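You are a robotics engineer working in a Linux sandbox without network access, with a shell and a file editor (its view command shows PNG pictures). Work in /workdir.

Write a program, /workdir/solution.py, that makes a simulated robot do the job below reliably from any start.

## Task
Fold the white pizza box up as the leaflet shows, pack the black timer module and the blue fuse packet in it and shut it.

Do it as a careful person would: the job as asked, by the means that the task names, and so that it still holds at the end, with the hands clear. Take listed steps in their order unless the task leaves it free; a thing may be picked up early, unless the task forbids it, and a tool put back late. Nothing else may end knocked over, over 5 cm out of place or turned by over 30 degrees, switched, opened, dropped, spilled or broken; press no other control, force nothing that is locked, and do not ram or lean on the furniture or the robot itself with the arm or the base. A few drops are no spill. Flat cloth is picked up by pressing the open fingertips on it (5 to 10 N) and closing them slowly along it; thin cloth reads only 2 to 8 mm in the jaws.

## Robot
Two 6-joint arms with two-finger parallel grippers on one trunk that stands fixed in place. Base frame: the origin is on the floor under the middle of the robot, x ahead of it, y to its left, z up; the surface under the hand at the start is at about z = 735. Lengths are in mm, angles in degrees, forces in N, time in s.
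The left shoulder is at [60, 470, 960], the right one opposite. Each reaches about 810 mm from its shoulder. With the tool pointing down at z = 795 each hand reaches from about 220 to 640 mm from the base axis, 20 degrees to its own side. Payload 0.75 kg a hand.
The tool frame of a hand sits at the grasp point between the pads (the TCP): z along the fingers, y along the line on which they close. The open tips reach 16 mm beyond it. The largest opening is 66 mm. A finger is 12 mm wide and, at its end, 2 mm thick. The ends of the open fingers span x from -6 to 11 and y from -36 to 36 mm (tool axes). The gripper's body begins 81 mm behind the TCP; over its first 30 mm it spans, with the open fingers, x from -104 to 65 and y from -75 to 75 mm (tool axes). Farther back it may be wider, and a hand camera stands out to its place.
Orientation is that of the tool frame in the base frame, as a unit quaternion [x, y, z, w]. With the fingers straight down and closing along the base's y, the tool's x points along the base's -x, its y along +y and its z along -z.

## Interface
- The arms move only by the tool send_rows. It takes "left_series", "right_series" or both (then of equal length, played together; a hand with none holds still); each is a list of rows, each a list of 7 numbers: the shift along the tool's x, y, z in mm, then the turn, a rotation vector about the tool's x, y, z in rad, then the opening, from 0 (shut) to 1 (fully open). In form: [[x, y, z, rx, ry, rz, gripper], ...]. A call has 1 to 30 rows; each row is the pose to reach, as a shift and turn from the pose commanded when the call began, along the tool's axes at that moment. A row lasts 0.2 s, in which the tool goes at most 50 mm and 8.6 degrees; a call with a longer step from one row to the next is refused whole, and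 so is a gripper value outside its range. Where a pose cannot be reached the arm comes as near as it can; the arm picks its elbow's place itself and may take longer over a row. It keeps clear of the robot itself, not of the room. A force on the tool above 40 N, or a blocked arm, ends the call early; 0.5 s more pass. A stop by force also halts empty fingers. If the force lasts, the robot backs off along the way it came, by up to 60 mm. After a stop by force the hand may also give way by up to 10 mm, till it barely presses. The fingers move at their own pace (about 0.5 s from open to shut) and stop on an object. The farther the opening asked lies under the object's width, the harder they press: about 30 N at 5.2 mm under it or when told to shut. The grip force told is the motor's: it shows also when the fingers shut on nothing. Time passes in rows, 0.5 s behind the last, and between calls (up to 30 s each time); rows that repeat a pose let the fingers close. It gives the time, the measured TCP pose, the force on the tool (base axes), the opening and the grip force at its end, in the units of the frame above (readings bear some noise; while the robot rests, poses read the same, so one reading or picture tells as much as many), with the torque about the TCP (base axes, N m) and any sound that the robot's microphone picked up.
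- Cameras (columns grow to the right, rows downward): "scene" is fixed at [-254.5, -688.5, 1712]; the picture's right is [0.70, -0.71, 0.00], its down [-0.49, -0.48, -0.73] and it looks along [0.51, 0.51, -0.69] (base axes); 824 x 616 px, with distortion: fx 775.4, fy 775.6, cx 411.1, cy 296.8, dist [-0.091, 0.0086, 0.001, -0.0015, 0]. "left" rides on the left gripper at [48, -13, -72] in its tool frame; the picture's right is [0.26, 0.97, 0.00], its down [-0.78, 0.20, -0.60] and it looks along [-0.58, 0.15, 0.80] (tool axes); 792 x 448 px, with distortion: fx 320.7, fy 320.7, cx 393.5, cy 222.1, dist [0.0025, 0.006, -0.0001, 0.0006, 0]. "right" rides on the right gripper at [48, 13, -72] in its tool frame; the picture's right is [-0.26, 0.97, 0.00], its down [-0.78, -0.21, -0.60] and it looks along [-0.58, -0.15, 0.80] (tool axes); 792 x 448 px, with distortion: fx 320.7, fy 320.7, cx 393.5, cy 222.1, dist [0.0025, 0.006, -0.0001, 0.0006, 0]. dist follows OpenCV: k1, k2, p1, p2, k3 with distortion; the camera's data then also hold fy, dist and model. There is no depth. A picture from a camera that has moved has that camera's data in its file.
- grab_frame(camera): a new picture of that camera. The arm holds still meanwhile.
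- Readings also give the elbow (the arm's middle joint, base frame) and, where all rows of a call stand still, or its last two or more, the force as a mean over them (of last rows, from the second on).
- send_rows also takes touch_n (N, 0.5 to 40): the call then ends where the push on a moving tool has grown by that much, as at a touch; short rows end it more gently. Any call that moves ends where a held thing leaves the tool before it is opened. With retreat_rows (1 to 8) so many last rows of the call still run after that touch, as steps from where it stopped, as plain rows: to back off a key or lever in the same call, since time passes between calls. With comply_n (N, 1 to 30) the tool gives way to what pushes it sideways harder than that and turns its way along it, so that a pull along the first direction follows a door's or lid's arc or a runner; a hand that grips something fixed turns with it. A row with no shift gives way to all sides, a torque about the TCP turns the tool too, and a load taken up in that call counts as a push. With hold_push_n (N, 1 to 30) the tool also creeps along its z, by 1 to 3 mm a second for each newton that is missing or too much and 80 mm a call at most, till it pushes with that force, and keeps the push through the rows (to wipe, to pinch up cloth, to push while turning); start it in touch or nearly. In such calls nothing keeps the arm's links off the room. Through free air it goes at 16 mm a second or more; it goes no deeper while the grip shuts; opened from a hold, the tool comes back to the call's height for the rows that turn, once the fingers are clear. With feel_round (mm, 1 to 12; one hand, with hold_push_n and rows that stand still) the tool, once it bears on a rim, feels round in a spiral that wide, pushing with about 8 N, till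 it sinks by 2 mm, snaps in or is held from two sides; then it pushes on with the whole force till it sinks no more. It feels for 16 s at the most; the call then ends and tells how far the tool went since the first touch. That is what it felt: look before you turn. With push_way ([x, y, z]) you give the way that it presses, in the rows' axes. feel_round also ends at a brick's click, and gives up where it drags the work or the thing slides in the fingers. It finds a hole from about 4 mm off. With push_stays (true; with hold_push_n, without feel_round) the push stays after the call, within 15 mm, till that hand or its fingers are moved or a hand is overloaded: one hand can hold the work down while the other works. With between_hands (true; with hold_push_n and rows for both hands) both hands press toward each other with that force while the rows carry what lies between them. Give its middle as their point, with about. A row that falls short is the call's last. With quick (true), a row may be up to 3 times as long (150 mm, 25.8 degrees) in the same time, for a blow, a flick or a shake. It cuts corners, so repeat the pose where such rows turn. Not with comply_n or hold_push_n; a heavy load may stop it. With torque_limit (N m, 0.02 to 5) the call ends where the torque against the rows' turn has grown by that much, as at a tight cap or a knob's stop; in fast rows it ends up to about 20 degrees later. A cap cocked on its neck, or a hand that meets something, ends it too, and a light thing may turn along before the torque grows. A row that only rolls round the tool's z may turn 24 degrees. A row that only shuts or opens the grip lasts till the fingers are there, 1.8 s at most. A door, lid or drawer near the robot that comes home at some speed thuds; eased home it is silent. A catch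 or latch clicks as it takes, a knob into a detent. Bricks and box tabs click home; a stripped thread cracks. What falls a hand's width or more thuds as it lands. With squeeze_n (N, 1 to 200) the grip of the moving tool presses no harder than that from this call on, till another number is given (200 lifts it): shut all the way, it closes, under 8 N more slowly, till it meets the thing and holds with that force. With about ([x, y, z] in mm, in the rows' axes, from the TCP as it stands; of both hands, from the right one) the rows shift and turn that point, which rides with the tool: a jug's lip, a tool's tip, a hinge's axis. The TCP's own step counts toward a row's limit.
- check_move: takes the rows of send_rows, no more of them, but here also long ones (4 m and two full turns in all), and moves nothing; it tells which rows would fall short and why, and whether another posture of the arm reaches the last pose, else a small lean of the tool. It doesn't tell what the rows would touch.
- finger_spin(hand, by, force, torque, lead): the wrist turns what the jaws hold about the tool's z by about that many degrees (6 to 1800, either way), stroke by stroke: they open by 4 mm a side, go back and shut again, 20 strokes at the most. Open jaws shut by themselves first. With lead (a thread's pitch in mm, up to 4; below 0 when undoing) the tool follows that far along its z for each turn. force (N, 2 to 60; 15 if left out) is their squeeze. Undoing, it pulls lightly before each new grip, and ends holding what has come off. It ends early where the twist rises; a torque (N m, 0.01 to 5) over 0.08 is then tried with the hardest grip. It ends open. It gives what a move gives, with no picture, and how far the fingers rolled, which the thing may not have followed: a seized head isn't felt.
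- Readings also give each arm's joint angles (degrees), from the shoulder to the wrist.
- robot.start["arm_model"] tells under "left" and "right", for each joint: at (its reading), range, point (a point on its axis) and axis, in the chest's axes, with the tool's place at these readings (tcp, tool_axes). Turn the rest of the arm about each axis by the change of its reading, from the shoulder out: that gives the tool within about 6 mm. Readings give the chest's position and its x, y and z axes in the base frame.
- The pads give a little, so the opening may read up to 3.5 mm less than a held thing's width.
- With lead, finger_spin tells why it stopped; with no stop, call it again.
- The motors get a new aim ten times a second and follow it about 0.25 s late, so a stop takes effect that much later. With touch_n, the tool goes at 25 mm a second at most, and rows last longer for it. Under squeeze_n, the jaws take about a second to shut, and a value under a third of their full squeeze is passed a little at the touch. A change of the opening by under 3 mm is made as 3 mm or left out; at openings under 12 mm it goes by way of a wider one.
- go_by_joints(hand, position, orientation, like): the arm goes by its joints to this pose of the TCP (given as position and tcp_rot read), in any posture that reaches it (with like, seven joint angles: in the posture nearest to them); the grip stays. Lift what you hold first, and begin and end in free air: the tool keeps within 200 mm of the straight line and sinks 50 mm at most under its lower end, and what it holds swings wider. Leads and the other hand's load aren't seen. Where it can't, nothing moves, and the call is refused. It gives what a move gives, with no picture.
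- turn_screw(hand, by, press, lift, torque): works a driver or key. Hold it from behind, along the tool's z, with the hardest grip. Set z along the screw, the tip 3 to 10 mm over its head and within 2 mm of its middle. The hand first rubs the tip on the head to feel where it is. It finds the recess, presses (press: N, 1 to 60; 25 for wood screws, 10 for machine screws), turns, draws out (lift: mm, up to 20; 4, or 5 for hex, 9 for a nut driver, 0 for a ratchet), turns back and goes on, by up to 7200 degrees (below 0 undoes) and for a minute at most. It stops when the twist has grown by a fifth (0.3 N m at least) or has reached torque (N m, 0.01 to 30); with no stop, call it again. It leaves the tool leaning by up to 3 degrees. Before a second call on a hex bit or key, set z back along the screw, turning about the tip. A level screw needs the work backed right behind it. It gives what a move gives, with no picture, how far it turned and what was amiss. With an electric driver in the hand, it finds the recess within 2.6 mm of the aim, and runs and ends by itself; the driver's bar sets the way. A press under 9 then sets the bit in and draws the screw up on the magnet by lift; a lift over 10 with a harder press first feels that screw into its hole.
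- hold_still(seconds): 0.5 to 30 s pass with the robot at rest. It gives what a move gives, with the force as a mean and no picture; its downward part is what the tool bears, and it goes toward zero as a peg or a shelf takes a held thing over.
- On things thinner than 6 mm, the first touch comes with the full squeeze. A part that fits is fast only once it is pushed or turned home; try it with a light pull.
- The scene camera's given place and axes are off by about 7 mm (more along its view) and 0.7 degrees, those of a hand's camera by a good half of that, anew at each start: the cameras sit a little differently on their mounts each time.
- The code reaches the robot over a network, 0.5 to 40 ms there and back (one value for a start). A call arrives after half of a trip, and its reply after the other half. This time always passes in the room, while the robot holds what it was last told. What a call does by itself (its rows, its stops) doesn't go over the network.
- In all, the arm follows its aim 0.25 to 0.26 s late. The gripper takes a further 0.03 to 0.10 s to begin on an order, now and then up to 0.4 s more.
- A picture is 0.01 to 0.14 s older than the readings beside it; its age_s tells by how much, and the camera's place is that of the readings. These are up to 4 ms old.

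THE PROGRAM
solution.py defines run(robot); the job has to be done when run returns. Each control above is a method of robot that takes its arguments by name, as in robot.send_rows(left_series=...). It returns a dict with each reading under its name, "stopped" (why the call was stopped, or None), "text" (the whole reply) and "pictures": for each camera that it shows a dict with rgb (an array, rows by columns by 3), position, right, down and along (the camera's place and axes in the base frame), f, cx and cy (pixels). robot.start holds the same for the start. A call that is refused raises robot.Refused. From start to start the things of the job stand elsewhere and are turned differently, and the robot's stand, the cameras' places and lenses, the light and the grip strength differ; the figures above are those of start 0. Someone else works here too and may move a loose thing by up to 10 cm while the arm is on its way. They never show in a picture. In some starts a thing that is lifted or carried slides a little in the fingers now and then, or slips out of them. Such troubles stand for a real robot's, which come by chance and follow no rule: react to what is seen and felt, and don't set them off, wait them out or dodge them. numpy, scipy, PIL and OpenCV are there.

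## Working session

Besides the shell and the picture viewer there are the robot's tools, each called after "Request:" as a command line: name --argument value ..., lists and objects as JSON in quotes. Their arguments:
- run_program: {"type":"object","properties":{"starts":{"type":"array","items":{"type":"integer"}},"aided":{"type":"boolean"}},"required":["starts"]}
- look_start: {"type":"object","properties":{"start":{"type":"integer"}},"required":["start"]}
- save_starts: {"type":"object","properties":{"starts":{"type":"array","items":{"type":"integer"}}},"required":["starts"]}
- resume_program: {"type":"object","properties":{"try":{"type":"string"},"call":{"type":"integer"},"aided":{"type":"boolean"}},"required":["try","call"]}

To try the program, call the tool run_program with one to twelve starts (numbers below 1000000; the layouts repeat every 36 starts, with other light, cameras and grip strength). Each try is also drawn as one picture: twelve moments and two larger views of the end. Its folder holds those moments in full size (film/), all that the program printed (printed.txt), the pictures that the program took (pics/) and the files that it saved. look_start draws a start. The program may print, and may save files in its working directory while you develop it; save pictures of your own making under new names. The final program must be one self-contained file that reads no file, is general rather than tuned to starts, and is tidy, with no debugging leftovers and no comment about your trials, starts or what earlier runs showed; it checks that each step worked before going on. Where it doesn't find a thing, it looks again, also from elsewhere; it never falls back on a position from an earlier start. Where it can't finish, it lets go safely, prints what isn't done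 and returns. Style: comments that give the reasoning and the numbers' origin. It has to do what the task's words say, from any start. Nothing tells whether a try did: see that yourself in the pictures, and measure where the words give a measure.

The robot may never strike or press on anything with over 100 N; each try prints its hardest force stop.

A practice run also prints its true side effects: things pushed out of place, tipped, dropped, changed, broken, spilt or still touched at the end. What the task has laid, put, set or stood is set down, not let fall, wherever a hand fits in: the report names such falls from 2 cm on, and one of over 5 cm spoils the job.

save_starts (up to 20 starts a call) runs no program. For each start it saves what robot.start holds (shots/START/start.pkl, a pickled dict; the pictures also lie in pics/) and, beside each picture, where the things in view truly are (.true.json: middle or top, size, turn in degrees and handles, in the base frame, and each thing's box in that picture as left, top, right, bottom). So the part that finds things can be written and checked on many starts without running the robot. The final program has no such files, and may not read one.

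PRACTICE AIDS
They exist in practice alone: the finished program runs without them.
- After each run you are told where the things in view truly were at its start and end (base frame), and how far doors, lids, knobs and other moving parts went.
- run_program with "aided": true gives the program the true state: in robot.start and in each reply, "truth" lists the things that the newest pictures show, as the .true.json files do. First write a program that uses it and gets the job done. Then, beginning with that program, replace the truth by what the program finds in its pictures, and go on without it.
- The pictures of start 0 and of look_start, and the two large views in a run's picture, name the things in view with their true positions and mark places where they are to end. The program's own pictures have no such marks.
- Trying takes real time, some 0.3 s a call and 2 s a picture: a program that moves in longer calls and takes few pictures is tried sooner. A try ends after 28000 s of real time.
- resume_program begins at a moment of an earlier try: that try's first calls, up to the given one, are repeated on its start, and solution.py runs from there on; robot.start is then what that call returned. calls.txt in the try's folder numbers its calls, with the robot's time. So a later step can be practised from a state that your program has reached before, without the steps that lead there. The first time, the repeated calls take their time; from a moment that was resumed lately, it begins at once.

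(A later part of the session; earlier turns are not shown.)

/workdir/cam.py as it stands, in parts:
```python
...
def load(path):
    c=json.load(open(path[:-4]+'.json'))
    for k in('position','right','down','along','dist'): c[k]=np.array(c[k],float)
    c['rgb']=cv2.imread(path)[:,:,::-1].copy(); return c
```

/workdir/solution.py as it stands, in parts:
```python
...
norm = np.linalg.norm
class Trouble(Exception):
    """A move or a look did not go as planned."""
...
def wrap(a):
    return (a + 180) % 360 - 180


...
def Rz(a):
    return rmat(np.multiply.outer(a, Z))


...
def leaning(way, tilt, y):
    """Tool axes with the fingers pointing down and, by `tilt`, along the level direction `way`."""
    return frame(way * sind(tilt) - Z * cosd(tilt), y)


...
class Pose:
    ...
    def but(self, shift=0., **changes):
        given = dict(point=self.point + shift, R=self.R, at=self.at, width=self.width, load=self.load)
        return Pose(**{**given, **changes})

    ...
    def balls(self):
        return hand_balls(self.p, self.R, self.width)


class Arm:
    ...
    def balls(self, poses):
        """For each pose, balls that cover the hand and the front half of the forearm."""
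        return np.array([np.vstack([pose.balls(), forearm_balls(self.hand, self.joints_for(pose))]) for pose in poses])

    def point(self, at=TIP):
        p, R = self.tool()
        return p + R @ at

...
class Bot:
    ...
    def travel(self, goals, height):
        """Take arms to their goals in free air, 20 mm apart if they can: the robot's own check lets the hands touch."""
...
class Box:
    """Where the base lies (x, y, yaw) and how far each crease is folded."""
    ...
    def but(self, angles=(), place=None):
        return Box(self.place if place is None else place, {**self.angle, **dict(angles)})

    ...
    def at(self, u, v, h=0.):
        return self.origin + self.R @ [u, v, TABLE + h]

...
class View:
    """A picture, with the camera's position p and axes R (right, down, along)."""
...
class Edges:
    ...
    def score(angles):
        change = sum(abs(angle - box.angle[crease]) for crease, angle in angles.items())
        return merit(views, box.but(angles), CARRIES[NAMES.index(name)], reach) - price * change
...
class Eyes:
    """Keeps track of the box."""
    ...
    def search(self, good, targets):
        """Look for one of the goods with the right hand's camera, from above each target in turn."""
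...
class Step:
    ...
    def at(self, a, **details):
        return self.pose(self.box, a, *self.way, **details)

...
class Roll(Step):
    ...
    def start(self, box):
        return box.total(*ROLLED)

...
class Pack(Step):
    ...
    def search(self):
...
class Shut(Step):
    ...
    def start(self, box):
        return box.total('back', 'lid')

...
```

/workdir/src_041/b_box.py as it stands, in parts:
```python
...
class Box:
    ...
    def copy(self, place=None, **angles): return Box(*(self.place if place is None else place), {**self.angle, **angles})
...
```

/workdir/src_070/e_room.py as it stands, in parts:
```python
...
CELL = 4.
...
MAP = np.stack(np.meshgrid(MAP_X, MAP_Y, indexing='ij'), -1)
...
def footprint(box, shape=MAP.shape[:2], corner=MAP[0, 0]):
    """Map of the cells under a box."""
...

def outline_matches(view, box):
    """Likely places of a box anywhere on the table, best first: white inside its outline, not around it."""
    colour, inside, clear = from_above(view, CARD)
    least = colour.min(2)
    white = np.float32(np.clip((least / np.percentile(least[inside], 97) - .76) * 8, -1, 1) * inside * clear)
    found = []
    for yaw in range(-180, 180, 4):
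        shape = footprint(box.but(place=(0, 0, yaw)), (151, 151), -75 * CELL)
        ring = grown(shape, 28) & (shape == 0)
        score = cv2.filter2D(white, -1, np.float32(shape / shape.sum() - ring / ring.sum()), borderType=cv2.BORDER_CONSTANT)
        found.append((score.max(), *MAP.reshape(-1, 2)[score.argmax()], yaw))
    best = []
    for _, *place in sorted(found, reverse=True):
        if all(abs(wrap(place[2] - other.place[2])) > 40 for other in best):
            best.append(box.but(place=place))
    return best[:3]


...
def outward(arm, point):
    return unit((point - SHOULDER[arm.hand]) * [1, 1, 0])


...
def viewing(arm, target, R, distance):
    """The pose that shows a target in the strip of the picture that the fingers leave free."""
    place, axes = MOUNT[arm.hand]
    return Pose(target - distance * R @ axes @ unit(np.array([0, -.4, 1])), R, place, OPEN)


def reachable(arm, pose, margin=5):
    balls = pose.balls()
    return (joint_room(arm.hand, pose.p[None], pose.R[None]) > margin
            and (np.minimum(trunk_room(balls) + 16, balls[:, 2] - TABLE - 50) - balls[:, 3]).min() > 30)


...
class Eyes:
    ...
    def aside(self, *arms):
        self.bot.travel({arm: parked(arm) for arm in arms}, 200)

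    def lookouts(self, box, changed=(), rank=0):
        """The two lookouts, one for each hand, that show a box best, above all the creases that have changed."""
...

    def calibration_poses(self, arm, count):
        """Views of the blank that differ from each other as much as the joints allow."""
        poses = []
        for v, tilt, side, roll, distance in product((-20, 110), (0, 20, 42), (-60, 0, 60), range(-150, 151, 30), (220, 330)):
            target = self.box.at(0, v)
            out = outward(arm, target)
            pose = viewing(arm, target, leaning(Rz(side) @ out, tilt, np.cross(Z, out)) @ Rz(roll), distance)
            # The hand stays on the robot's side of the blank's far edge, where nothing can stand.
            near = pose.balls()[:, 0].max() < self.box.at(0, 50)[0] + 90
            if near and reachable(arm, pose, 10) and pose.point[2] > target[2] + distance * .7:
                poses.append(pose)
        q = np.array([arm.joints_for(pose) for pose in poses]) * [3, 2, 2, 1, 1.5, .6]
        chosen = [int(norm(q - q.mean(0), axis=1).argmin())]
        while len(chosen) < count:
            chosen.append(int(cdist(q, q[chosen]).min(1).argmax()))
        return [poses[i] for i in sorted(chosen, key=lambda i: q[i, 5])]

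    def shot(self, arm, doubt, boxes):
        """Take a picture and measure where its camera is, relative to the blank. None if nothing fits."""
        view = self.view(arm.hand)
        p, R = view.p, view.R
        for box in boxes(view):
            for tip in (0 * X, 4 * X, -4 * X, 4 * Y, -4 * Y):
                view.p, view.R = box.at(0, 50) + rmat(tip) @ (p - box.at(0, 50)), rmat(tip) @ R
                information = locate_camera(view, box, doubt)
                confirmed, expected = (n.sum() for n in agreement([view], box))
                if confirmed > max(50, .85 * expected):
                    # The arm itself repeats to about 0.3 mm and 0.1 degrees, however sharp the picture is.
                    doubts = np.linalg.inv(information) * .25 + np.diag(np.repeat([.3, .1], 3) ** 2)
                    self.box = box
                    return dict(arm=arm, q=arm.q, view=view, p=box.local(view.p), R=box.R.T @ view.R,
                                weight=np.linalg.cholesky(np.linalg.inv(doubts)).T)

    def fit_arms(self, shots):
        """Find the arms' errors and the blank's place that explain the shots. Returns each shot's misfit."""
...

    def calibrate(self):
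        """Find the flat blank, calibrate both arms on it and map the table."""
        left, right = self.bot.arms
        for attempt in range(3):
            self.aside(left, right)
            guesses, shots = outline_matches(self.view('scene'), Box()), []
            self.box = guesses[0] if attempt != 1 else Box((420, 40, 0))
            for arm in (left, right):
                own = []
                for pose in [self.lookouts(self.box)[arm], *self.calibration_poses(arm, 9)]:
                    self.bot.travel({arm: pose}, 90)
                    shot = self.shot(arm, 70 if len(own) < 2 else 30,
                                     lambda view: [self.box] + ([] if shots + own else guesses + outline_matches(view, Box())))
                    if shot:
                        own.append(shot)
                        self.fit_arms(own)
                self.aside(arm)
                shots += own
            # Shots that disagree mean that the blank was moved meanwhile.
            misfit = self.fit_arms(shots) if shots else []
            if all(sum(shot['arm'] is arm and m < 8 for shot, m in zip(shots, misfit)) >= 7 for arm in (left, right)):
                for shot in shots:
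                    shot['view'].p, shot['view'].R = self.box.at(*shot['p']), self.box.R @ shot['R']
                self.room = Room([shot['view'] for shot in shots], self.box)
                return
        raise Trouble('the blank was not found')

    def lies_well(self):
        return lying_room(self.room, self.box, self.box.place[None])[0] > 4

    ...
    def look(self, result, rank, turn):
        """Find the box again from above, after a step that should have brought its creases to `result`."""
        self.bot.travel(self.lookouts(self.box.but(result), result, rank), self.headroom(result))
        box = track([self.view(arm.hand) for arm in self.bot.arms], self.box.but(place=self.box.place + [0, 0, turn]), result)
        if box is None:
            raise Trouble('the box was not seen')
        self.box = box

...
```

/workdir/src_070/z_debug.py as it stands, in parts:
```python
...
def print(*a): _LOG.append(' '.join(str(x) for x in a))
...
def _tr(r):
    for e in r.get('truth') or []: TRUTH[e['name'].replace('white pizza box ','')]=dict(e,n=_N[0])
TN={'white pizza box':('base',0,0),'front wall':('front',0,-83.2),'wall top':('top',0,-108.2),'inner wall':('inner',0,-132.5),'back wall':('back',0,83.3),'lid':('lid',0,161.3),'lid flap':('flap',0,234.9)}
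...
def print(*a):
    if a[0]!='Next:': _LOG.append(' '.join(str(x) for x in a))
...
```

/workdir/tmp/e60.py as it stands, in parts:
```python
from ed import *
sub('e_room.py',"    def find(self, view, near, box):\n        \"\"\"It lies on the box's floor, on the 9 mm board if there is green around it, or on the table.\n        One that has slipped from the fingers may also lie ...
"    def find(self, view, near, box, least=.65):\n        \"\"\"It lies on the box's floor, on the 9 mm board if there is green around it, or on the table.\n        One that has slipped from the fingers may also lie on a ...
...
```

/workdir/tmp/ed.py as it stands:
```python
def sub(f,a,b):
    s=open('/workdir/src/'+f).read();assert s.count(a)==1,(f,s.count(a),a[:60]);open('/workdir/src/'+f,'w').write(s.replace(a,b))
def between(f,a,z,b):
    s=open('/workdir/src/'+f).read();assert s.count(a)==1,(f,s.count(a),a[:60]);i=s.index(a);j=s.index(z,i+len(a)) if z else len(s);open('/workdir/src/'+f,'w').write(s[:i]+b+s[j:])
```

```bash
cd /workdir && grep -n "outline_matches" src/*.py && cat > tmp/e7.py <<'EOF'
from ed import *
sub('e_room.py','''def outline_matches(view, box):
    """Likely places of a box anywhere on the table, best first: white inside its outline, not around it."""''',
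'''def blank_matches(view):
    """Likely places of the flat blank, best first: white inside its outline, not around it.
    The search ends at the hands' reach of 640 mm, since the leaflet behind that is white too."""''')
sub('e_room.py','''        shape = footprint(box.but(place=(0, 0, yaw)), (151, 151), -75 * CELL)''','''        shape = footprint(Box((0, 0, yaw)), (151, 151), -75 * CELL)''')
sub('e_room.py','''        found.append((score.max(), *MAP.reshape(-1, 2)[score.argmax()], yaw))''','''        score[norm(MAP, axis=-1) > 640] = -9
        found.append((score.max(), *MAP.reshape(-1, 2)[score.argmax()], yaw))''')
sub('e_room.py','''            best.append(box.but(place=place))''','''            best.append(Box(place))''')
between('e_room.py','''    def calibration_poses(self''','''        q = np.array([arm.joints_for''','''    def calibration_poses(self, arm, count):
        """Views of the blank that differ from each other as much as the joints allow.
        They aim at its middle, or also at its ends if the arm hardly reaches that."""
        poses = []
        for aims in ((-20, 110), (-110, 200), (-200, 290)):
            for v, tilt, side, roll, distance in product(aims, (0, 20, 42), (-60, 0, 60), range(-150, 151, 30), (220, 330)):
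                target = self.box.at(0, v)
                out = outward(arm, target)
                pose = viewing(arm, target, leaning(Rz(side) @ out, tilt, np.cross(Z, out)) @ Rz(roll), distance)
                # The hand stays on the robot's side of the blank's far edge, where nothing can stand.
                near = pose.balls()[:, 0].max() < self.box.at(0, 50)[0] + 90
                if near and reachable(arm, pose, 10) and pose.point[2] > target[2] + distance * .7:
                    poses.append(pose)
            if len(poses) >= 2 * count:
                break
        else:
            raise Trouble(f'the blank lies too far from the {arm.hand} arm')
''')
sub('e_room.py','''    def shot(self, arm, doubt, boxes):
        """Take a picture and measure where its camera is, relative to the blank. None if nothing fits."""
        view = self.view(arm.hand)
        p, R = view.p, view.R
        for box in boxes(view):''','''    def shot(self, arm, doubt, hints=()):
        """Take a picture and measure where its camera is, relative to the blank. None if nothing fits.
        With `hints`, the blank's place is not known yet, and the whole picture is searched as well."""
        view = self.view(arm.hand)
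        p, R = view.p, view.R
        for box in [*hints, *blank_matches(view)] if hints else [self.box]:''')
between('e_room.py','''    def calibrate(self):''','''            # Shots that disagree''','''    def find_blank(self):
        """The arms may hide the blank from the scene camera, so that only hints at where a hand should look."""
        self.aside(*self.bot.arms)
        hints = blank_matches(self.view('scene'))
        for box, arm in product([hints[0], Box((420, 40, 0)), *hints[1:]], self.bot.arms):
            self.bot.travel({arm: self.lookouts(box)[arm]}, 90)
            found = self.shot(arm, 70, hints)
            self.aside(arm)
            if found:
                return
        raise Trouble('the blank was not found')

    def calibrate(self):
        """Find the flat blank, calibrate both arms on it and map the table."""
        for _ in range(3):
            self.find_blank()
            shots = []
            for arm in self.bot.arms:
                own = []
                for pose in [self.lookouts(self.box)[arm], *self.calibration_poses(arm, 9)]:
                    self.bot.travel({arm: pose}, 90)
                    if shot := self.shot(arm, 70 if len(own) < 2 else 30):
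                        own.append(shot)
                        self.fit_arms(own)
                self.aside(arm)
                shots += own
''')
sub('e_room.py','''>= 7 for arm in (left, right)):''','''>= 7 for arm in self.bot.arms):''')
sub('e_room.py','''                return
        raise Trouble('the blank was not found')

    def lies_well''','''                return
        raise Trouble('the arms could not be calibrated on the blank')

    def lies_well''')
EOF
cd tmp && python3 e7.py && cd .. && grep -n "outline_matches\|blank_matches\|\.shot(\|\.shot\b" src/*.py; cat src/[a-y]_*.py > solution.py; python3 tmp/lint.py solution.py | tail -5; ls runs/070_start217 shots/3 shots/3/pics; cat runs/070_start217/pics/004_scene.json | head -c 900
```

```text
src/e_room.py:32:def outline_matches(view, box):
src/e_room.py:288:            guesses, shots = outline_matches(self.view('scene'), Box()), []
src/e_room.py:295:                                     lambda view: [self.box] + ([] if shots + own else guesses + outline_matches(view, Box())))
src/e_room.py:32:def blank_matches(view):
src/e_room.py:263:        for box in [*hints, *blank_matches(view)] if hints else [self.box]:
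src/e_room.py:295:        hints = blank_matches(self.view('scene'))
src/e_room.py:298:            found = self.shot(arm, 70, hints)
src/e_room.py:313:                    if shot := self.shot(arm, 70 if len(own) < 2 else 30):
unused local square reach 1848
unused globals {'j', '_', 'run'}
stored never read set()
read never defined {'append', 'extend'}
longest line 139
runs/070_start217:
calls.txt
film
film.png
pics
printed.txt
solution.py

shots/3:
pics
start.pkl

shots/3/pics:
000_left.json
000_left.png
000_left.true.json
000_right.json
000_right.png
000_right.true.json
000_scene.json
000_scene.png
000_scene.true.json
{"position": [122.3, -902.5, 2245.0], "right": [0.92, -0.3918, 0.0], "down": [-0.3287, -0.7718, -0.5442], "along": [0.2133, 0.5007, -0.8389], "f": 775.4, "cx": 411.1, "cy": 296.8, "fy": 775.6, "dist": [-0.091, 0.0086, 0.001, -0.0015, 0], "model": "radial", "age_s": 0.108}
```

```bash
cd /workdir && cat > tmp/t101.py <<'EOF'
import numpy as np, sys, glob, json, cv2, re
from solution import *
def pic(p):
    j=json.load(open(p[:-3]+'json')); j['rgb']=cv2.imread(p)[...,::-1].copy(); return j
def truth(l):
    for c in('scene','left','right'):
        t=json.load(open(f'shots/{l}/pics/000_{c}.true.json'))
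        t=t if isinstance(t,list) else t.get('things',t)
        for x in t:
            if x['name']=='white pizza box': return np.array([*x['middle'][:2],x['turn_deg'] if 'turn_deg' in x else x.get('turn',x.get('turned'))])
seen=set()
for p in sorted(glob.glob('runs/*/pics/004_scene.png'),reverse=True):
    s=int(re.search(r'start(\d+)',p)[1])
    if s in seen: continue
    seen.add(s); t=truth(s%36)
    def rank(v):
        g=blank_matches(v); e=[(norm(b.place[:2]-t[:2]),abs(wrap(b.place[2]-t[2]))) for b in g]
        k=[i for i,(a,b) in enumerate(e) if a<70 and b<12]
        return (k[0],np.round(e[k[0]]).tolist()) if k else (None,[b.place.round().tolist() for b in g])
    if t is None: print(s,'no truth'); continue
    print(s,t,'scene',rank(View(pic(p))),'hand',rank(View(pic(p.replace('004_scene','006_left')))),flush=True)
EOF
head -c 600 shots/10/pics/000_scene.true.json; echo; timeout 560 ./py tmp/t101.py
```

```text
{"time_s": 0.0, "things": [{"name": "white pizza box", "centre": [377.0, 115.0, 736.0], "size": [183.0, 123.0, 3.0], "yaw": -13.0, "tilt": 0, "foot_top_z": [735.0, 738.0], "box": [345, 304, 429, 340]}, {"name": "black timer module", "centre": [384.0, -226.0, 752.0], "size": [66.0, 40.0, 17.0], "yaw": -32.0, "tilt": 0, "foot_top_z": [744.0, 761.0], "box": [430, 389, 466, 410]}, {"name": "white pizza box inside", "top": [377.0, 116.0, 738.0], "size": [156.0, 86.0], "yaw": -13.0}, {"name": "blue fuse packet", "centre": [342.0, -294.0, 752.0], "size": [50.0, 34.0, 16.0], "yaw": -32.0, "tilt": 0, "Traceback (most recent call last):
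  File "/workdir/tmp/t101.py", line 15, in <module>
    seen.add(s); t=truth(s%36)
                   ~~~~~^^^^^^
  File "/workdir/tmp/t101.py", line 10, in truth
    if x['name']=='white pizza box': return np.array([*x['middle'][:2],x['turn_deg'] if 'turn_deg' in x else x.get('turn',x.get('turned'))])
                                                       ~^^^^^^^^^^
KeyError: 'middle'
```

```bash
cd /workdir && sed -i "s/return np.array(\[\*x\['middle'\].*/return np.array([*x['centre'][:2],x['yaw']])/" tmp/t101.py && timeout 570 ./py tmp/t101.py
```

```text
226 [377. 115. -13.] scene (1, [17.0, 9.0]) hand (1, [35.0, 5.0])Traceback (most recent call last):
  File "/workdir/tmp/t101.py", line 21, in <module>
    print(s,t,'scene',rank(View(pic(p))),'hand',rank(View(pic(p.replace('004_scene','006_left')))),flush=True)
                                                          ~~~^^^^^^^^^^^^^^^^^^^^^^^^^^^^^^^^^^^
  File "/workdir/tmp/t101.py", line 4, in pic
    j=json.load(open(p[:-3]+'json')); j['rgb']=cv2.imread(p)[...,::-1].copy(); return j
                ~~~~^^^^^^^^^^^^^^^
FileNotFoundError: [Errno 2] No such file or directory: 'runs/070_start250/pics/006_left.json'
```

```bash
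cd /workdir && sed -i "s/pic(p.replace('004_scene','006_left'))/pic(sorted(q for q in glob.glob(p[:-13]+'0[01]?_left.png') if '000_' not in q)[0])/" tmp/t101.py && timeout 570 ./py tmp/t101.py
```

```text
226 [377. 115. -13.] scene (1, [17.0, 9.0]) hand (1, [35.0, 5.0])
250 [447.  37.  -2.] scene (0, [16.0, 2.0]) hand (0, [17.0, 2.0])
247 [384. 119. -26.] scene (0, [29.0, 2.0]) hand (0, [14.0, 2.0])
244 [387. 120. 168.] scene (0, [8.0, 0.0]) hand (0, [14.0, 4.0])
241 [427.  66.   5.] scene (0, [7.0, 1.0]) hand (0, [23.0, 1.0])
238 [461.  88. -13.] scene (0, [20.0, 1.0]) hand (0, [6.0, 1.0])
235 [473.  16.  -1.] scene (0, [6.0, 1.0]) hand (0, [14.0, 1.0])
232 [471.  52. -25.] scene (0, [22.0, 1.0]) hand (0, [15.0, 3.0])
229 [461.   6.  14.] scene (0, [26.0, 2.0]) hand (0, [42.0, 2.0])
223 [406.  50.  15.] scene (0, [6.0, 1.0]) hand (0, [3.0, 1.0])
220 [447.  57. 179.] scene (0, [21.0, 1.0]) hand (0, [35.0, 1.0])
217 [453.  61. -22.] scene (0, [19.0, 2.0]) hand (0, [1.0, 2.0])
207 [411.  18.   1.] scene (0, [17.0, 1.0]) hand (0, [5.0, 3.0])
204 [410.  40. -12.] scene (0, [4.0, 0.0]) hand (0, [16.0, 0.0])
201 [441. 102.  33.] scene (0, [16.0, 1.0]) hand (0, [31.0, 3.0])
198 [337.  38. -23.] scene (0, [9.0, 3.0]) hand (0, [29.0, 1.0])
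195 [442.  26.  -2.] scene (0, [23.0, 2.0]) hand (0, [8.0, 2.0])
192 [469.  44. -21.] scene (0, [41.0, 1.0]) hand (0, [4.0, 3.0])
189 [462.  38. -18.] scene (0, [18.0, 2.0]) hand (0, [8.0, 2.0])
186 [422.  74. -35.] scene (0, [10.0, 3.0]) hand (0, [6.0, 3.0])
180 [403. -40.  -6.] scene (0, [5.0, 2.0]) hand (0, [21.0, 2.0])
177 [401.  39.  -3.] scene (0, [7.0, 1.0]) hand (0, [9.0, 1.0])
174 [446.  -4.  38.] scene (0, [10.0, 2.0]) hand (0, [24.0, 2.0])
188 [438.  47.  -2.] scene (0, [24.0, 2.0]) hand (0, [10.0, 2.0])
152 [438.  47.  -2.] scene (0, [27.0, 2.0]) hand (0, [16.0, 2.0])
149 [389.   1.  -2.] scene (0, [5.0, 2.0]) hand (0, [35.0, 2.0])
170 [444.  46.  22.] scene (1, [16.0, 2.0]) hand (0, [34.0, 6.0])
167 [312.  29.  -6.] scene (0, [14.0, 2.0]) hand (0, [17.0, 2.0])
164 [474. -34.  16.] scene (0, [3.0, 0.0]) hand (0, [3.0, 0.0])
161 [475.  30.  -2.] scene (0, [17.0, 2.0]) hand (0, [18.0, 2.0])
155 [392.  81. -24.] scene (0, [24.0, 0.0]) hand (0, [16.0, 0.0])
146 [464.  36.   9.] scene (0, [30.0, 1.0]) hand (0, [20.0, 1.0])
143 [453.   4.   4.] scene (0, [16.0, 0.0]) hand (0, [25.0, 4.0])
140 [398.  32.  19.] scene (0, [10.0, 1.0]) hand (0, [30.0, 1.0])
130 [461.  88. -13.] scene (0, [17.0, 1.0]) hand (0, [17.0, 3.0])
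124 [471.  52. -25.] scene (0, [27.0, 1.0]) hand (0, [21.0, 1.0])
121 [461.   6.  14.] scene (0, [25.0, 2.0]) hand (0, [30.0, 2.0])
118 [377. 115. -13.] scene (0, [47.0, 1.0]) hand (0, [30.0, 5.0])
115 [406.  50.  15.] scene (0, [10.0, 1.0]) hand (0, [12.0, 1.0])
112 [447.  57. 179.] scene (0, [21.0, 1.0]) hand (0, [34.0, 1.0])
109 [453.  61. -22.] scene (0, [9.0, 2.0]) hand (0, [5.0, 2.0])
106 [447.  37.  -2.] scene (0, [15.0, 2.0]) hand (0, [14.0, 2.0])
103 [384. 119. -26.] scene (0, [18.0, 2.0]) hand (0, [14.0, 2.0])
100 [387. 120. 168.] scene (0, [8.0, 0.0]) hand (0, [9.0, 4.0])
71 [453.   4.   4.] scene (None, [[464.0, -28.0, 60.0], [468.0, -36.0, 108.0], [376.0, -12.0, -104.0]]) hand (0, [22.0, 4.0])
70 [447.  37.  -2.] scene (0, [17.0, 2.0]) hand (0, [11.0, 2.0])
66 [446.  -4.  38.] scene (0, [8.0, 2.0]) hand (0, [22.0, 2.0])
64 [387. 120. 168.] scene (0, [34.0, 0.0]) hand (0, [30.0, 4.0])
53 [475.  30.  -2.] scene (0, [5.0, 2.0]) hand (0, [15.0, 2.0])
51 [442.  26.  -2.] scene (0, [3.0, 2.0]) hand (0, [8.0, 2.0])
45 [462.  38. -18.] scene (0, [24.0, 2.0]) hand (0, [14.0, 2.0])
42 [422.  74. -35.] scene (0, [42.0, 1.0]) hand (0, [10.0, 3.0])
39 [380.   7.  -6.] scene (0, [8.0, 2.0]) hand (0, [5.0, 2.0])
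38 [464.  36.   9.] scene (0, [6.0, 1.0]) hand (2, [61.0, 7.0])
37 [453.  61. -22.] scene (0, [30.0, 2.0]) hand (0, [9.0, 2.0])
69 [401.  39.  -3.] scene (0, [15.0, 1.0]) hand (0, [6.0, 1.0])
68 [398.  32.  19.] scene (0, [21.0, 1.0]) hand (0, [39.0, 1.0])
67 [384. 119. -26.] scene (0, [15.0, 2.0]) hand (0, [8.0, 2.0])
65 [463.  22.  -4.] scene (0, [51.0, 0.0]) hand (0, [24.0, 4.0])
40 [447.  57. 179.] scene (0, [17.0, 1.0]) hand (0, [28.0, 1.0])
36 [403. -40.  -6.] scene (0, [1.0, 2.0]) hand (0, [22.0, 2.0])
62 [444.  46.  22.] scene (0, [52.0, 10.0]) hand (0, [30.0, 6.0])
61 [427.  66.   5.] scene (0, [40.0, 1.0]) hand (0, [22.0, 1.0])
60 [410.  40. -12.] scene (0, [4.0, 0.0]) hand (0, [17.0, 4.0])
58 [461.  88. -13.] scene (0, [10.0, 1.0]) hand (0, [10.0, 1.0])
57 [441. 102.  33.] scene (0, [18.0, 1.0]) hand (0, [17.0, 3.0])
55 [473.  16.  -1.] scene (0, [9.0, 1.0]) hand (0, [13.0, 1.0])
54 [337.  38. -23.] scene (0, [5.0, 1.0]) hand (0, [21.0, 1.0])
52 [471.  52. -25.] scene (0, [8.0, 1.0]) hand (0, [22.0, 1.0])
8 [438.  47.  -2.] scene (0, [30.0, 2.0]) hand (0, [22.0, 2.0])
7 [406.  50.  15.] scene (0, [15.0, 1.0]) hand (0, [18.0, 1.0])
3 [380.   7.  -6.] scene (0, [12.0, 2.0]) hand (0, [16.0, 2.0])
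28 [387. 120. 168.] scene (None, [[364.0, -12.0, 172.0], [348.0, -8.0, 40.0], [336.0, 0.0, -124.0]]) hand (0, [13.0, 4.0])
2 [464.  36.   9.] scene (0, [12.0, 1.0]) hand (0, [16.0, 1.0])
14 [445.  81.  12.] scene (0, [34.0, 0.0]) hand (0, [20.0, 0.0])
13 [461.   6.  14.] scene (0, [8.0, 2.0]) hand (0, [30.0, 2.0])
12 [469.  44. -21.] scene (0, [33.0, 1.0]) hand (0, [4.0, 3.0])
11 [392.  81. -24.] scene (0, [16.0, 0.0]) hand (0, [8.0, 4.0])
10 [377. 115. -13.] scene (0, [49.0, 1.0]) hand (0, [34.0, 1.0])
6 [422.  74. -35.] scene (0, [10.0, 1.0]) hand (0, [8.0, 3.0])
5 [389.   1.  -2.] scene (0, [11.0, 2.0]) hand (0, [27.0, 2.0])
1 [453.  61. -22.] scene (0, [5.0, 2.0]) hand (0, [9.0, 2.0])
4 [447.  57. 179.] scene (0, [5.0, 1.0]) hand (0, [43.0, 1.0])
33 [401.  39.  -3.] scene (0, [9.0, 1.0]) hand (0, [6.0, 1.0])
30 [446.  -4.  38.] scene (0, [11.0, 2.0]) hand (0, [24.0, 2.0])
23 [312.  29.  -6.] scene (0, [13.0, 2.0]) hand (0, [15.0, 2.0])
17 [475.  30.  -2.] scene (0, [8.0, 2.0]) hand (0, [15.0, 2.0])
```

```bash
cd /workdir && cat > tmp/t102.py <<'EOF'
from solution import *
class A(Arm):
    def __init__(s,hand): s.hand,s.cal=hand,np.zeros(17)
E=Eyes.__new__(Eyes)
for place in [(377,115,-13),(461,88,-13),(441,102,33),(475,120,0),(475,120,-38),(475,120,38),(400,220,0),(475,-40,180),(400,-140,0),(560,60,0),(300,0,90)]:
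    E.box=Box(place); o=[]
    for h in('left','right'):
        try: P=E.calibration_poses(A(h),9); o.append(len({id(p) for p in P}))
        except Trouble as t: o.append(str(t))
    print(place,o)
EOF
./py tmp/t102.py; cat src/[a-y]_*.py > solution.py; cp solution.py final_072.py; sed -n '/def calibration_poses/,/def lies_well/p' solution.py
```

```text
(377, 115, -13) [9, 9]
(461, 88, -13) [9, 9]
(441, 102, 33) [9, 9]
(475, 120, 0) [9, 9]
(475, 120, -38) [9, 9]
(475, 120, 38) [9, 9]
(400, 220, 0) [9, 9]
(475, -40, 180) [9, 9]
(400, -140, 0) [9, 9]
(560, 60, 0) [9, 9]
(300, 0, 90) [9, 9]
    def calibration_poses(self, arm, count):
        """Views of the blank that differ from each other as much as the joints allow.
        They aim at its middle, or also at its ends if the arm hardly reaches that."""
        poses = []
        for aims in ((-20, 110), (-110, 200), (-200, 290)):
            for v, tilt, side, roll, distance in product(aims, (0, 20, 42), (-60, 0, 60), range(-150, 151, 30), (220, 330)):
                target = self.box.at(0, v)
                out = outward(arm, target)
                pose = viewing(arm, target, leaning(Rz(side) @ out, tilt, np.cross(Z, out)) @ Rz(roll), distance)
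                # The hand stays on the robot's side of the blank's far edge, where nothing can stand.
                near = pose.balls()[:, 0].max() < self.box.at(0, 50)[0] + 90
                if near and reachable(arm, pose, 10) and pose.point[2] > target[2] + distance * .7:
                    poses.append(pose)
            if len(poses) >= 2 * count:
                break
        else:
            raise Trouble(f'the blank lies too far from the {arm.hand} arm')
        q = np.array([arm.joints_for(pose) for pose in poses]) * [3, 2, 2, 1, 1.5, .6]
        chosen = [int(norm(q - q.mean(0), axis=1).argmin())]
        while len(chosen) < count:
            chosen.append(int(cdist(q, q[chosen]).min(1).argmax()))
        return [poses[i] for i in sorted(chosen, key=lambda i: q[i, 5])]

    def shot(self, arm, doubt, hints=()):
        """Take a picture and measure where its camera is, relative to the blank. None if nothing fits.
        With `hints`, the blank's place is not known yet, and the whole picture is searched as well."""
        view = self.view(arm.hand)
        p, R = view.p, view.R
        for box in [*hints, *blank_matches(view)] if hints else [self.box]:
            for tip in (0 * X, 4 * X, -4 * X, 4 * Y, -4 * Y):
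                view.p, view.R = box.at(0, 50) + rmat(tip) @ (p - box.at(0, 50)), rmat(tip) @ R
                information = locate_camera(view, box, doubt)
                confirmed, expected = (n.sum() for n in agreement([view], box))
                if confirmed > max(50, .85 * expected):
                    # The arm itself repeats to about 0.3 mm and 0.1 degrees, however sharp the picture is.
                    doubts = np.linalg.inv(information) * .25 + np.diag(np.repeat([.3, .1], 3) ** 2)
                    self.box = box
                    return dict(arm=arm, q=arm.q, view=view, p=box.local(view.p), R=box.R.T @ view.R,
                                weight=np.linalg.cholesky(np.linalg.inv(doubts)).T)

    def fit_arms(self, shots):
        """Find the arms' errors and the blank's place that explain the shots. Returns each shot's misfit."""
        arms = [arm for arm in self.bot.arms if any(shot['arm'] is arm for shot in shots)]

        def misfits(x):
            box, cals, out = Box(x[:3]), dict(zip(arms, x[3:].reshape(-1, 17))), []
            for shot in shots:
                p, R = shot['arm'].camera(shot['q'], cals[shot['arm']])
                out += [*shot['weight'] @ [*(p - box.at(*shot['p'])), *rvec(R @ shot['R'].T @ box.R.T)]]
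            return np.concatenate([out, (x[:3] - self.box.place) / [25, 25, 3], *(c / self.CAL_SPREAD for c in cals.values())])
        fit = least_squares(misfits, np.concatenate([self.box.place, *(arm.cal for arm in arms)]), method='lm')
        self.box = Box(fit.x[:3])
        for arm, cal in zip(arms, fit.x[3:].reshape(-1, 17)):
            arm.cal = cal
            arm.goal = Pose(arm.point(), arm.tool()[1], TIP, arm.goal.width)
        return norm(fit.fun[:6 * len(shots)].reshape(-1, 6), axis=1)

    def find_blank(self):
        """The arms may hide the blank from the scene camera, so that only hints at where a hand should look."""
        self.aside(*self.bot.arms)
        hints = blank_matches(self.view('scene'))
        for box, arm in product([hints[0], Box((420, 40, 0)), *hints[1:]], self.bot.arms):
            self.bot.travel({arm: self.lookouts(box)[arm]}, 90)
            found = self.shot(arm, 70, hints)
            self.aside(arm)
            if found:
                return
        raise Trouble('the blank was not found')

    def calibrate(self):
        """Find the flat blank, calibrate both arms on it and map the table."""
        for _ in range(3):
            self.find_blank()
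            shots = []
            for arm in self.bot.arms:
                own = []
                for pose in [self.lookouts(self.box)[arm], *self.calibration_poses(arm, 9)]:
                    self.bot.travel({arm: pose}, 90)
                    if shot := self.shot(arm, 70 if len(own) < 2 else 30):
                        own.append(shot)
                        self.fit_arms(own)
                self.aside(arm)
                shots += own
            # Shots that disagree mean that the blank was moved meanwhile.
            misfit = self.fit_arms(shots) if shots else []
            if all(sum(shot['arm'] is arm and m < 8 for shot, m in zip(shots, misfit)) >= 7 for arm in self.bot.arms):
                for shot in shots:
                    shot['view'].p, shot['view'].R = self.box.at(*shot['p']), self.box.R @ shot['R']
                self.room = Room([shot['view'] for shot in shots], self.box)
                return
        raise Trouble('the arms could not be calibrated on the blank')

    def lies_well(self):
```

Request:
run_program --starts '[226,254,257,260,263,266,269,272,275,278,281,284]'

```text
start 226: the program ran to its end; ended at 1344 s after 579 calls; force stops 0; side effects: none; picture: runs/072_start226/film.png
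truly, at the start (base frame, mm): white pizza box middle [377.0, 115.0, 736.0], turned -13.0 degrees; black timer module middle [384.0, -226.0, 752.0], turned -32.0 degrees; white pizza box inside top [377.0, 116.0, 738.0], turned -13.0 degrees; blue fuse packet middle [342.0, -294.0, 752.0], turned -32.0 degrees; white pizza box front wall middle [358.0, 33.0, 736.0], turned to -0.0 degrees (shut 90.0, open 0.0); white pizza box wall top middle [352.0, 9.0, 736.0], turned to -0.0 degrees (shut 90.0, open 0.0); white pizza box left side middle [267.0, 140.0, 736.0], turned to 0.0 degrees (shut 90.0, open 0.0); white pizza box inner wall middle [347.0, -15.0, 736.0], turned to 0.0 degrees (shut 90.0, open 0.0); white pizza box left front ear middle [248.0, 57.0, 736.0], turned to -0.0 degrees (shut 90.0, open 0.0); white pizza box back wall middle [396.0, 196.0, 736.0], turned to -0.0 degrees (shut 90.0, open 0.0); white pizza box right side middle [487.0, 89.0, 736.0], turned to 0.0 degrees (shut 90.0, open 0.0); white pizza box left back ear middle [285.0, 220.0, 736.0], turned to 0.0 degrees (shut 90.0, open 0.0); white pizza box right front ear middle [468.0, 6.0, 736.0], turned to -0.0 degrees (shut 90.0, open 0.0); white pizza box right back ear middle [505.0, 170.0, 736.0], turned to 0.0 degrees (shut 90.0, open 0.0); small goods board middle [360.0, -264.0, 739.0], turned -32.0 degrees; white pizza box lid middle [413.0, 272.0, 736.0], turned to -0.0 degrees (shut 90.0, open 0.0)
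truly, at the end (base frame, mm): white pizza box middle [367.0, -17.0, 736.0], turned 0.0 degrees; white pizza box inside top [367.0, -15.0, 738.0], turned 0.0 degrees; white pizza box wall top middle [367.0, -75.0, 780.0], turned to 82.9 degrees (shut 90.0, open 0.0); white pizza box front wall middle [367.0, -79.0, 758.0], turned to 89.4 degrees (shut 90.0, open 0.0); white pizza box inner wall middle [367.0, -72.0, 759.0], turned to 96.1 degrees (shut 90.0, open 0.0); white pizza box lid middle [367.0, -10.0, 776.0], turned to 96.0 degrees (shut 90.0, open 0.0); white pizza box lid flap middle [367.0, -67.0, 756.0], turned to 83.5 degrees (shut 90.0, open 0.0); white pizza box back wall middle [367.0, 46.0, 758.0], turned to 87.3 degrees (shut 90.0, open 0.0); white pizza box left back ear middle [300.0, 42.0, 758.0], turned to 89.5 degrees (shut 90.0, open 0.0); white pizza box left lid wing middle [281.0, -12.0, 760.0], turned to 96.0 degrees (shut 90.0, open 0.0); white pizza box left side middle [275.0, -17.0, 758.0], turned to 89.8 degrees (shut 90.0, open 0.0); white pizza box right lid wing middle [453.0, -12.0, 760.0], turned to 93.8 degrees (shut 90.0, open 0.0); white pizza box right side middle [458.0, -17.0, 758.0], turned to 89.8 degrees (shut 90.0, open 0.0); small goods board middle [358.0, -266.0, 739.0], turned -32.0 degrees; yellow towel middle [559.0, -387.0, 759.0], its own corners [[577.0, -303.0, 738.0], [633.0, -393.0, 740.0], [591.0, -537.0, 748.0], [582.0, -322.0, 775.0]], 24% lying open
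truly, parts that move: white pizza box front wall turns from 90 (shut) to 0 (open) degrees: -0 at the start, -1.1 to 91.8 on the way, 89.4 at the end; white pizza box wall top turns from 90 (shut) to 0 (open) degrees: -0 at the start, -0 to 83 on the way, 82.9 at the end; white pizza box left side turns from 90 (shut) to 0 (open) degrees: 0 at the start, 0 to 143.9 on the way, 89.8 at the end; white pizza box inner wall turns from 90 (shut) to 0 (open) degrees: 0 at the start, 0 to 120.8 on the way, 96.1 at the end; white pizza box left front ear turns from 90 (shut) to 0 (open) degrees: -0 at the start, -22.1 to 145.9 on the way, 89.5 at the end; white pizza box back wall turns from 90 (shut) to 0 (open) degrees: -0 at the start, -2.4 to 90.6 on the way, 87.3 at the end; white pizza box right side turns from 90 (shut) to 0 (open) degrees: 0 at the start, 0 to 139.2 on the way, 89.8 at the end; white pizza box left back ear turns from 90 (shut) to 0 (open) degrees: 0 at the start, -22.1 to 152.2 on the way, 89.5 at the end
Next: lift side-
Next: lift side+
Next: fold side-
Next: fold side+
Next: ear front ear+
Next: ear front ear-
Next: ear back ear-
Next: ear back ear+
Next: tip front
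Next: roll front
Next: tip flap
Next: fold flap
Next: tip wing-
Next: tip wing+
Next: fold wing+
Next: fold wing-
Next: raise back
Next: pack timer module
Next: pack fuse packet
Next: shut lid
The box is folded, packed and shut.

start 254: the program ran to its end; ended at 1297 s after 571 calls; force stops 0; side effects: none; picture: runs/072_start254/film.png
truly, at the start (base frame, mm): white pizza box middle [464.0, 36.0, 736.0], turned 9.0 degrees; black timer module middle [484.0, -236.0, 752.0], turned -95.0 degrees; white pizza box inside top [464.0, 38.0, 738.0], turned 9.0 degrees; blue fuse packet middle [404.0, -229.0, 752.0], turned -95.0 degrees; white pizza box back wall middle [451.0, 119.0, 736.0], turned to -0.0 degrees (shut 90.0, open 0.0); white pizza box lid middle [439.0, 196.0, 736.0], turned to -0.0 degrees (shut 90.0, open 0.0); white pizza box left lid wing middle [337.0, 182.0, 736.0], turned to 0.0 degrees (shut 90.0, open 0.0); white pizza box left back ear middle [340.0, 100.0, 736.0], turned to 0.0 degrees (shut 90.0, open 0.0); white pizza box lid flap middle [427.0, 268.0, 736.0], turned to 0.0 degrees (shut 90.0, open 0.0); white pizza box left side middle [352.0, 19.0, 736.0], turned to 0.0 degrees (shut 90.0, open 0.0); small goods board middle [439.0, -232.0, 739.0], turned -95.0 degrees; white pizza box right lid wing middle [540.0, 214.0, 736.0], turned to 0.0 degrees (shut 90.0, open 0.0); white pizza box right back ear middle [563.0, 136.0, 736.0], turned to 0.0 degrees (shut 90.0, open 0.0); white pizza box left front ear middle [366.0, -65.0, 736.0], turned to -0.0 degrees (shut 90.0, open 0.0); white pizza box inner wall middle [485.0, -95.0, 736.0], turned to 0.0 degrees (shut 90.0, open 0.0); white pizza box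 wall top middle [481.0, -70.0, 736.0], turned to -0.0 degrees (shut 90.0, open 0.0)
truly, at the end (base frame, mm): white pizza box middle [366.0, -23.0, 736.0], turned -1.0 degrees; white pizza box inside top [366.0, -22.0, 738.0], turned -1.0 degrees; white pizza box wall top middle [365.0, -82.0, 780.0], turned to 84.5 degrees (shut 90.0, open 0.0); white pizza box front wall middle [365.0, -85.0, 758.0], turned to 89.3 degrees (shut 90.0, open 0.0); white pizza box inner wall middle [365.0, -78.0, 759.0], turned to 94.5 degrees (shut 90.0, open 0.0); white pizza box back wall middle [368.0, 39.0, 758.0], turned to 87.3 degrees (shut 90.0, open 0.0); white pizza box lid middle [366.0, -16.0, 776.0], turned to 96.0 degrees (shut 90.0, open 0.0); white pizza box lid flap middle [365.0, -73.0, 756.0], turned to 83.5 degrees (shut 90.0, open 0.0); white pizza box left side middle [275.0, -21.0, 758.0], turned to 91.6 degrees (shut 90.0, open 0.0); white pizza box right lid wing middle [451.0, -20.0, 760.0], turned to 96.7 degrees (shut 90.0, open 0.0); white pizza box right side middle [458.0, -25.0, 758.0], turned to 89.7 degrees (shut 90.0, open 0.0); small goods board middle [439.0, -232.0, 739.0], turned -95.0 degrees
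truly, parts that move: white pizza box back wall turns from 90 (shut) to 0 (open) degrees: -0 at the start, -2.9 to 90.6 on the way, 87.3 at the end; white pizza box lid turns from 90 (shut) to 0 (open) degrees: -0 at the start, -0.3 to 96 on the way, 96 at the end; white pizza box left lid wing turns from 90 (shut) to 0 (open) degrees: 0 at the start, 0 to 158.7 on the way, 92.7 at the end; white pizza box left back ear turns from 90 (shut) to 0 (open) degrees: 0 at the start, -22.9 to 151.6 on the way, 89.4 at the end; white pizza box lid flap turns from 90 (shut) to 0 (open) degrees: 0 at the start, -0.1 to 98.7 on the way, 83.5 at the end; white pizza box left side turns from 90 (shut) to 0 (open) degrees: 0 at the start, 0 to 144.2 on the way, 91.6 at the end; white pizza box right lid wing turns from 90 (shut) to 0 (open) degrees: 0 at the start, 0 to 164 on the way, 96.7 at the end; white pizza box right back ear turns from 90 (shut) to 0 (open) degrees: 0 at the start, -8.6 to 152.7 on the way, 89.7 at the end
Next: lift side-
Next: lift side+
Next: fold side-
Next: lift side-
Next: fold side+
Next: ear front ear+
Next: ear front ear-
Next: ear back ear-
Next: ear back ear+
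Next: tip front
Next: roll front
Next: tip flap
Next: fold flap
Next: tip wing-
Next: tip wing+
Next: fold wing+
Next: fold wing-
Next: raise back
Next: pack timer module
Next: pack fuse packet
Next: shut lid
The box is folded, packed and shut.

start 257: the program ran to its end; ended at 1177 s after 536 calls; force stops 0; side effects: none; picture: runs/072_start257/film.png
truly, at the start (base frame, mm): white pizza box middle [389.0, 1.0, 736.0], turned -2.0 degrees; black timer module middle [470.0, -244.0, 752.0], turned -94.0 degrees; white pizza box inside top [389.0, 2.0, 738.0], turned -2.0 degrees; blue fuse packet middle [390.0, -239.0, 752.0], turned -94.0 degrees; small goods board middle [425.0, -241.0, 739.0], turned -94.0 degrees; yellow towel middle [609.0, -437.0, 759.0], its own corners [[627.0, -353.0, 738.0], [683.0, -443.0, 740.0], [641.0, -587.0, 748.0], [632.0, -372.0, 775.0]], 24% lying open; white pizza box left side middle [276.0, 5.0, 736.0], turned to 0.0 degrees (shut 90.0, open 0.0); white pizza box left back ear middle [279.0, 87.0, 736.0], turned to 0.0 degrees (shut 90.0, open 0.0); white pizza box left front ear middle [273.0, -80.0, 736.0], turned to -0.0 degrees (shut 90.0, open 0.0); white pizza box back wall middle [392.0, 84.0, 736.0], turned to -0.0 degrees (shut 90.0, open 0.0); white pizza box front wall middle [386.0, -82.0, 736.0], turned to -0.0 degrees (shut 90.0, open 0.0); white pizza box left lid wing middle [292.0, 168.0, 736.0], turned to 0.0 degrees (shut 90.0, open 0.0); white pizza box inner wall middle [384.0, -132.0, 736.0], turned to 0.0 degrees (shut 90.0, open 0.0); white pizza box wall top middle [385.0, -107.0, 736.0], turned to -0.0 degrees (shut 90.0, open 0.0); white pizza box lid middle [395.0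, 162.0, 736.0], turned to -0.0 degrees (shut 90.0, open 0.0); white pizza box right side middle [502.0, -3.0, 736.0], turned to 0.0 degrees (shut 90.0, open 0.0)
truly, at the end (base frame, mm): white pizza box inside top [365.0, -8.0, 738.0], turned 0.0 degrees; white pizza box wall top middle [365.0, -68.0, 780.0], turned to 80.6 degrees (shut 90.0, open 0.0); white pizza box front wall middle [365.0, -71.0, 758.0], turned to 89.4 degrees (shut 90.0, open 0.0); white pizza box inner wall middle [365.0, -64.0, 759.0], turned to 98.3 degrees (shut 90.0, open 0.0); white pizza box back wall middle [364.0, 53.0, 758.0], turned to 87.4 degrees (shut 90.0, open 0.0); white pizza box lid flap middle [365.0, -60.0, 756.0], turned to 83.6 degrees (shut 90.0, open 0.0); white pizza box lid middle [365.0, -3.0, 776.0], turned to 96.0 degrees (shut 90.0, open 0.0); white pizza box left lid wing middle [280.0, -5.0, 761.0], turned to 100.4 degrees (shut 90.0, open 0.0); white pizza box left side middle [273.0, -10.0, 758.0], turned to 89.8 degrees (shut 90.0, open 0.0); white pizza box right lid wing middle [450.0, -4.0, 760.0], turned to 94.4 degrees (shut 90.0, open 0.0); white pizza box right side middle [456.0, -9.0, 758.0], turned to 89.8 degrees (shut 90.0, open 0.0); small goods board middle [425.0, -241.0, 739.0], turned -94.0 degrees
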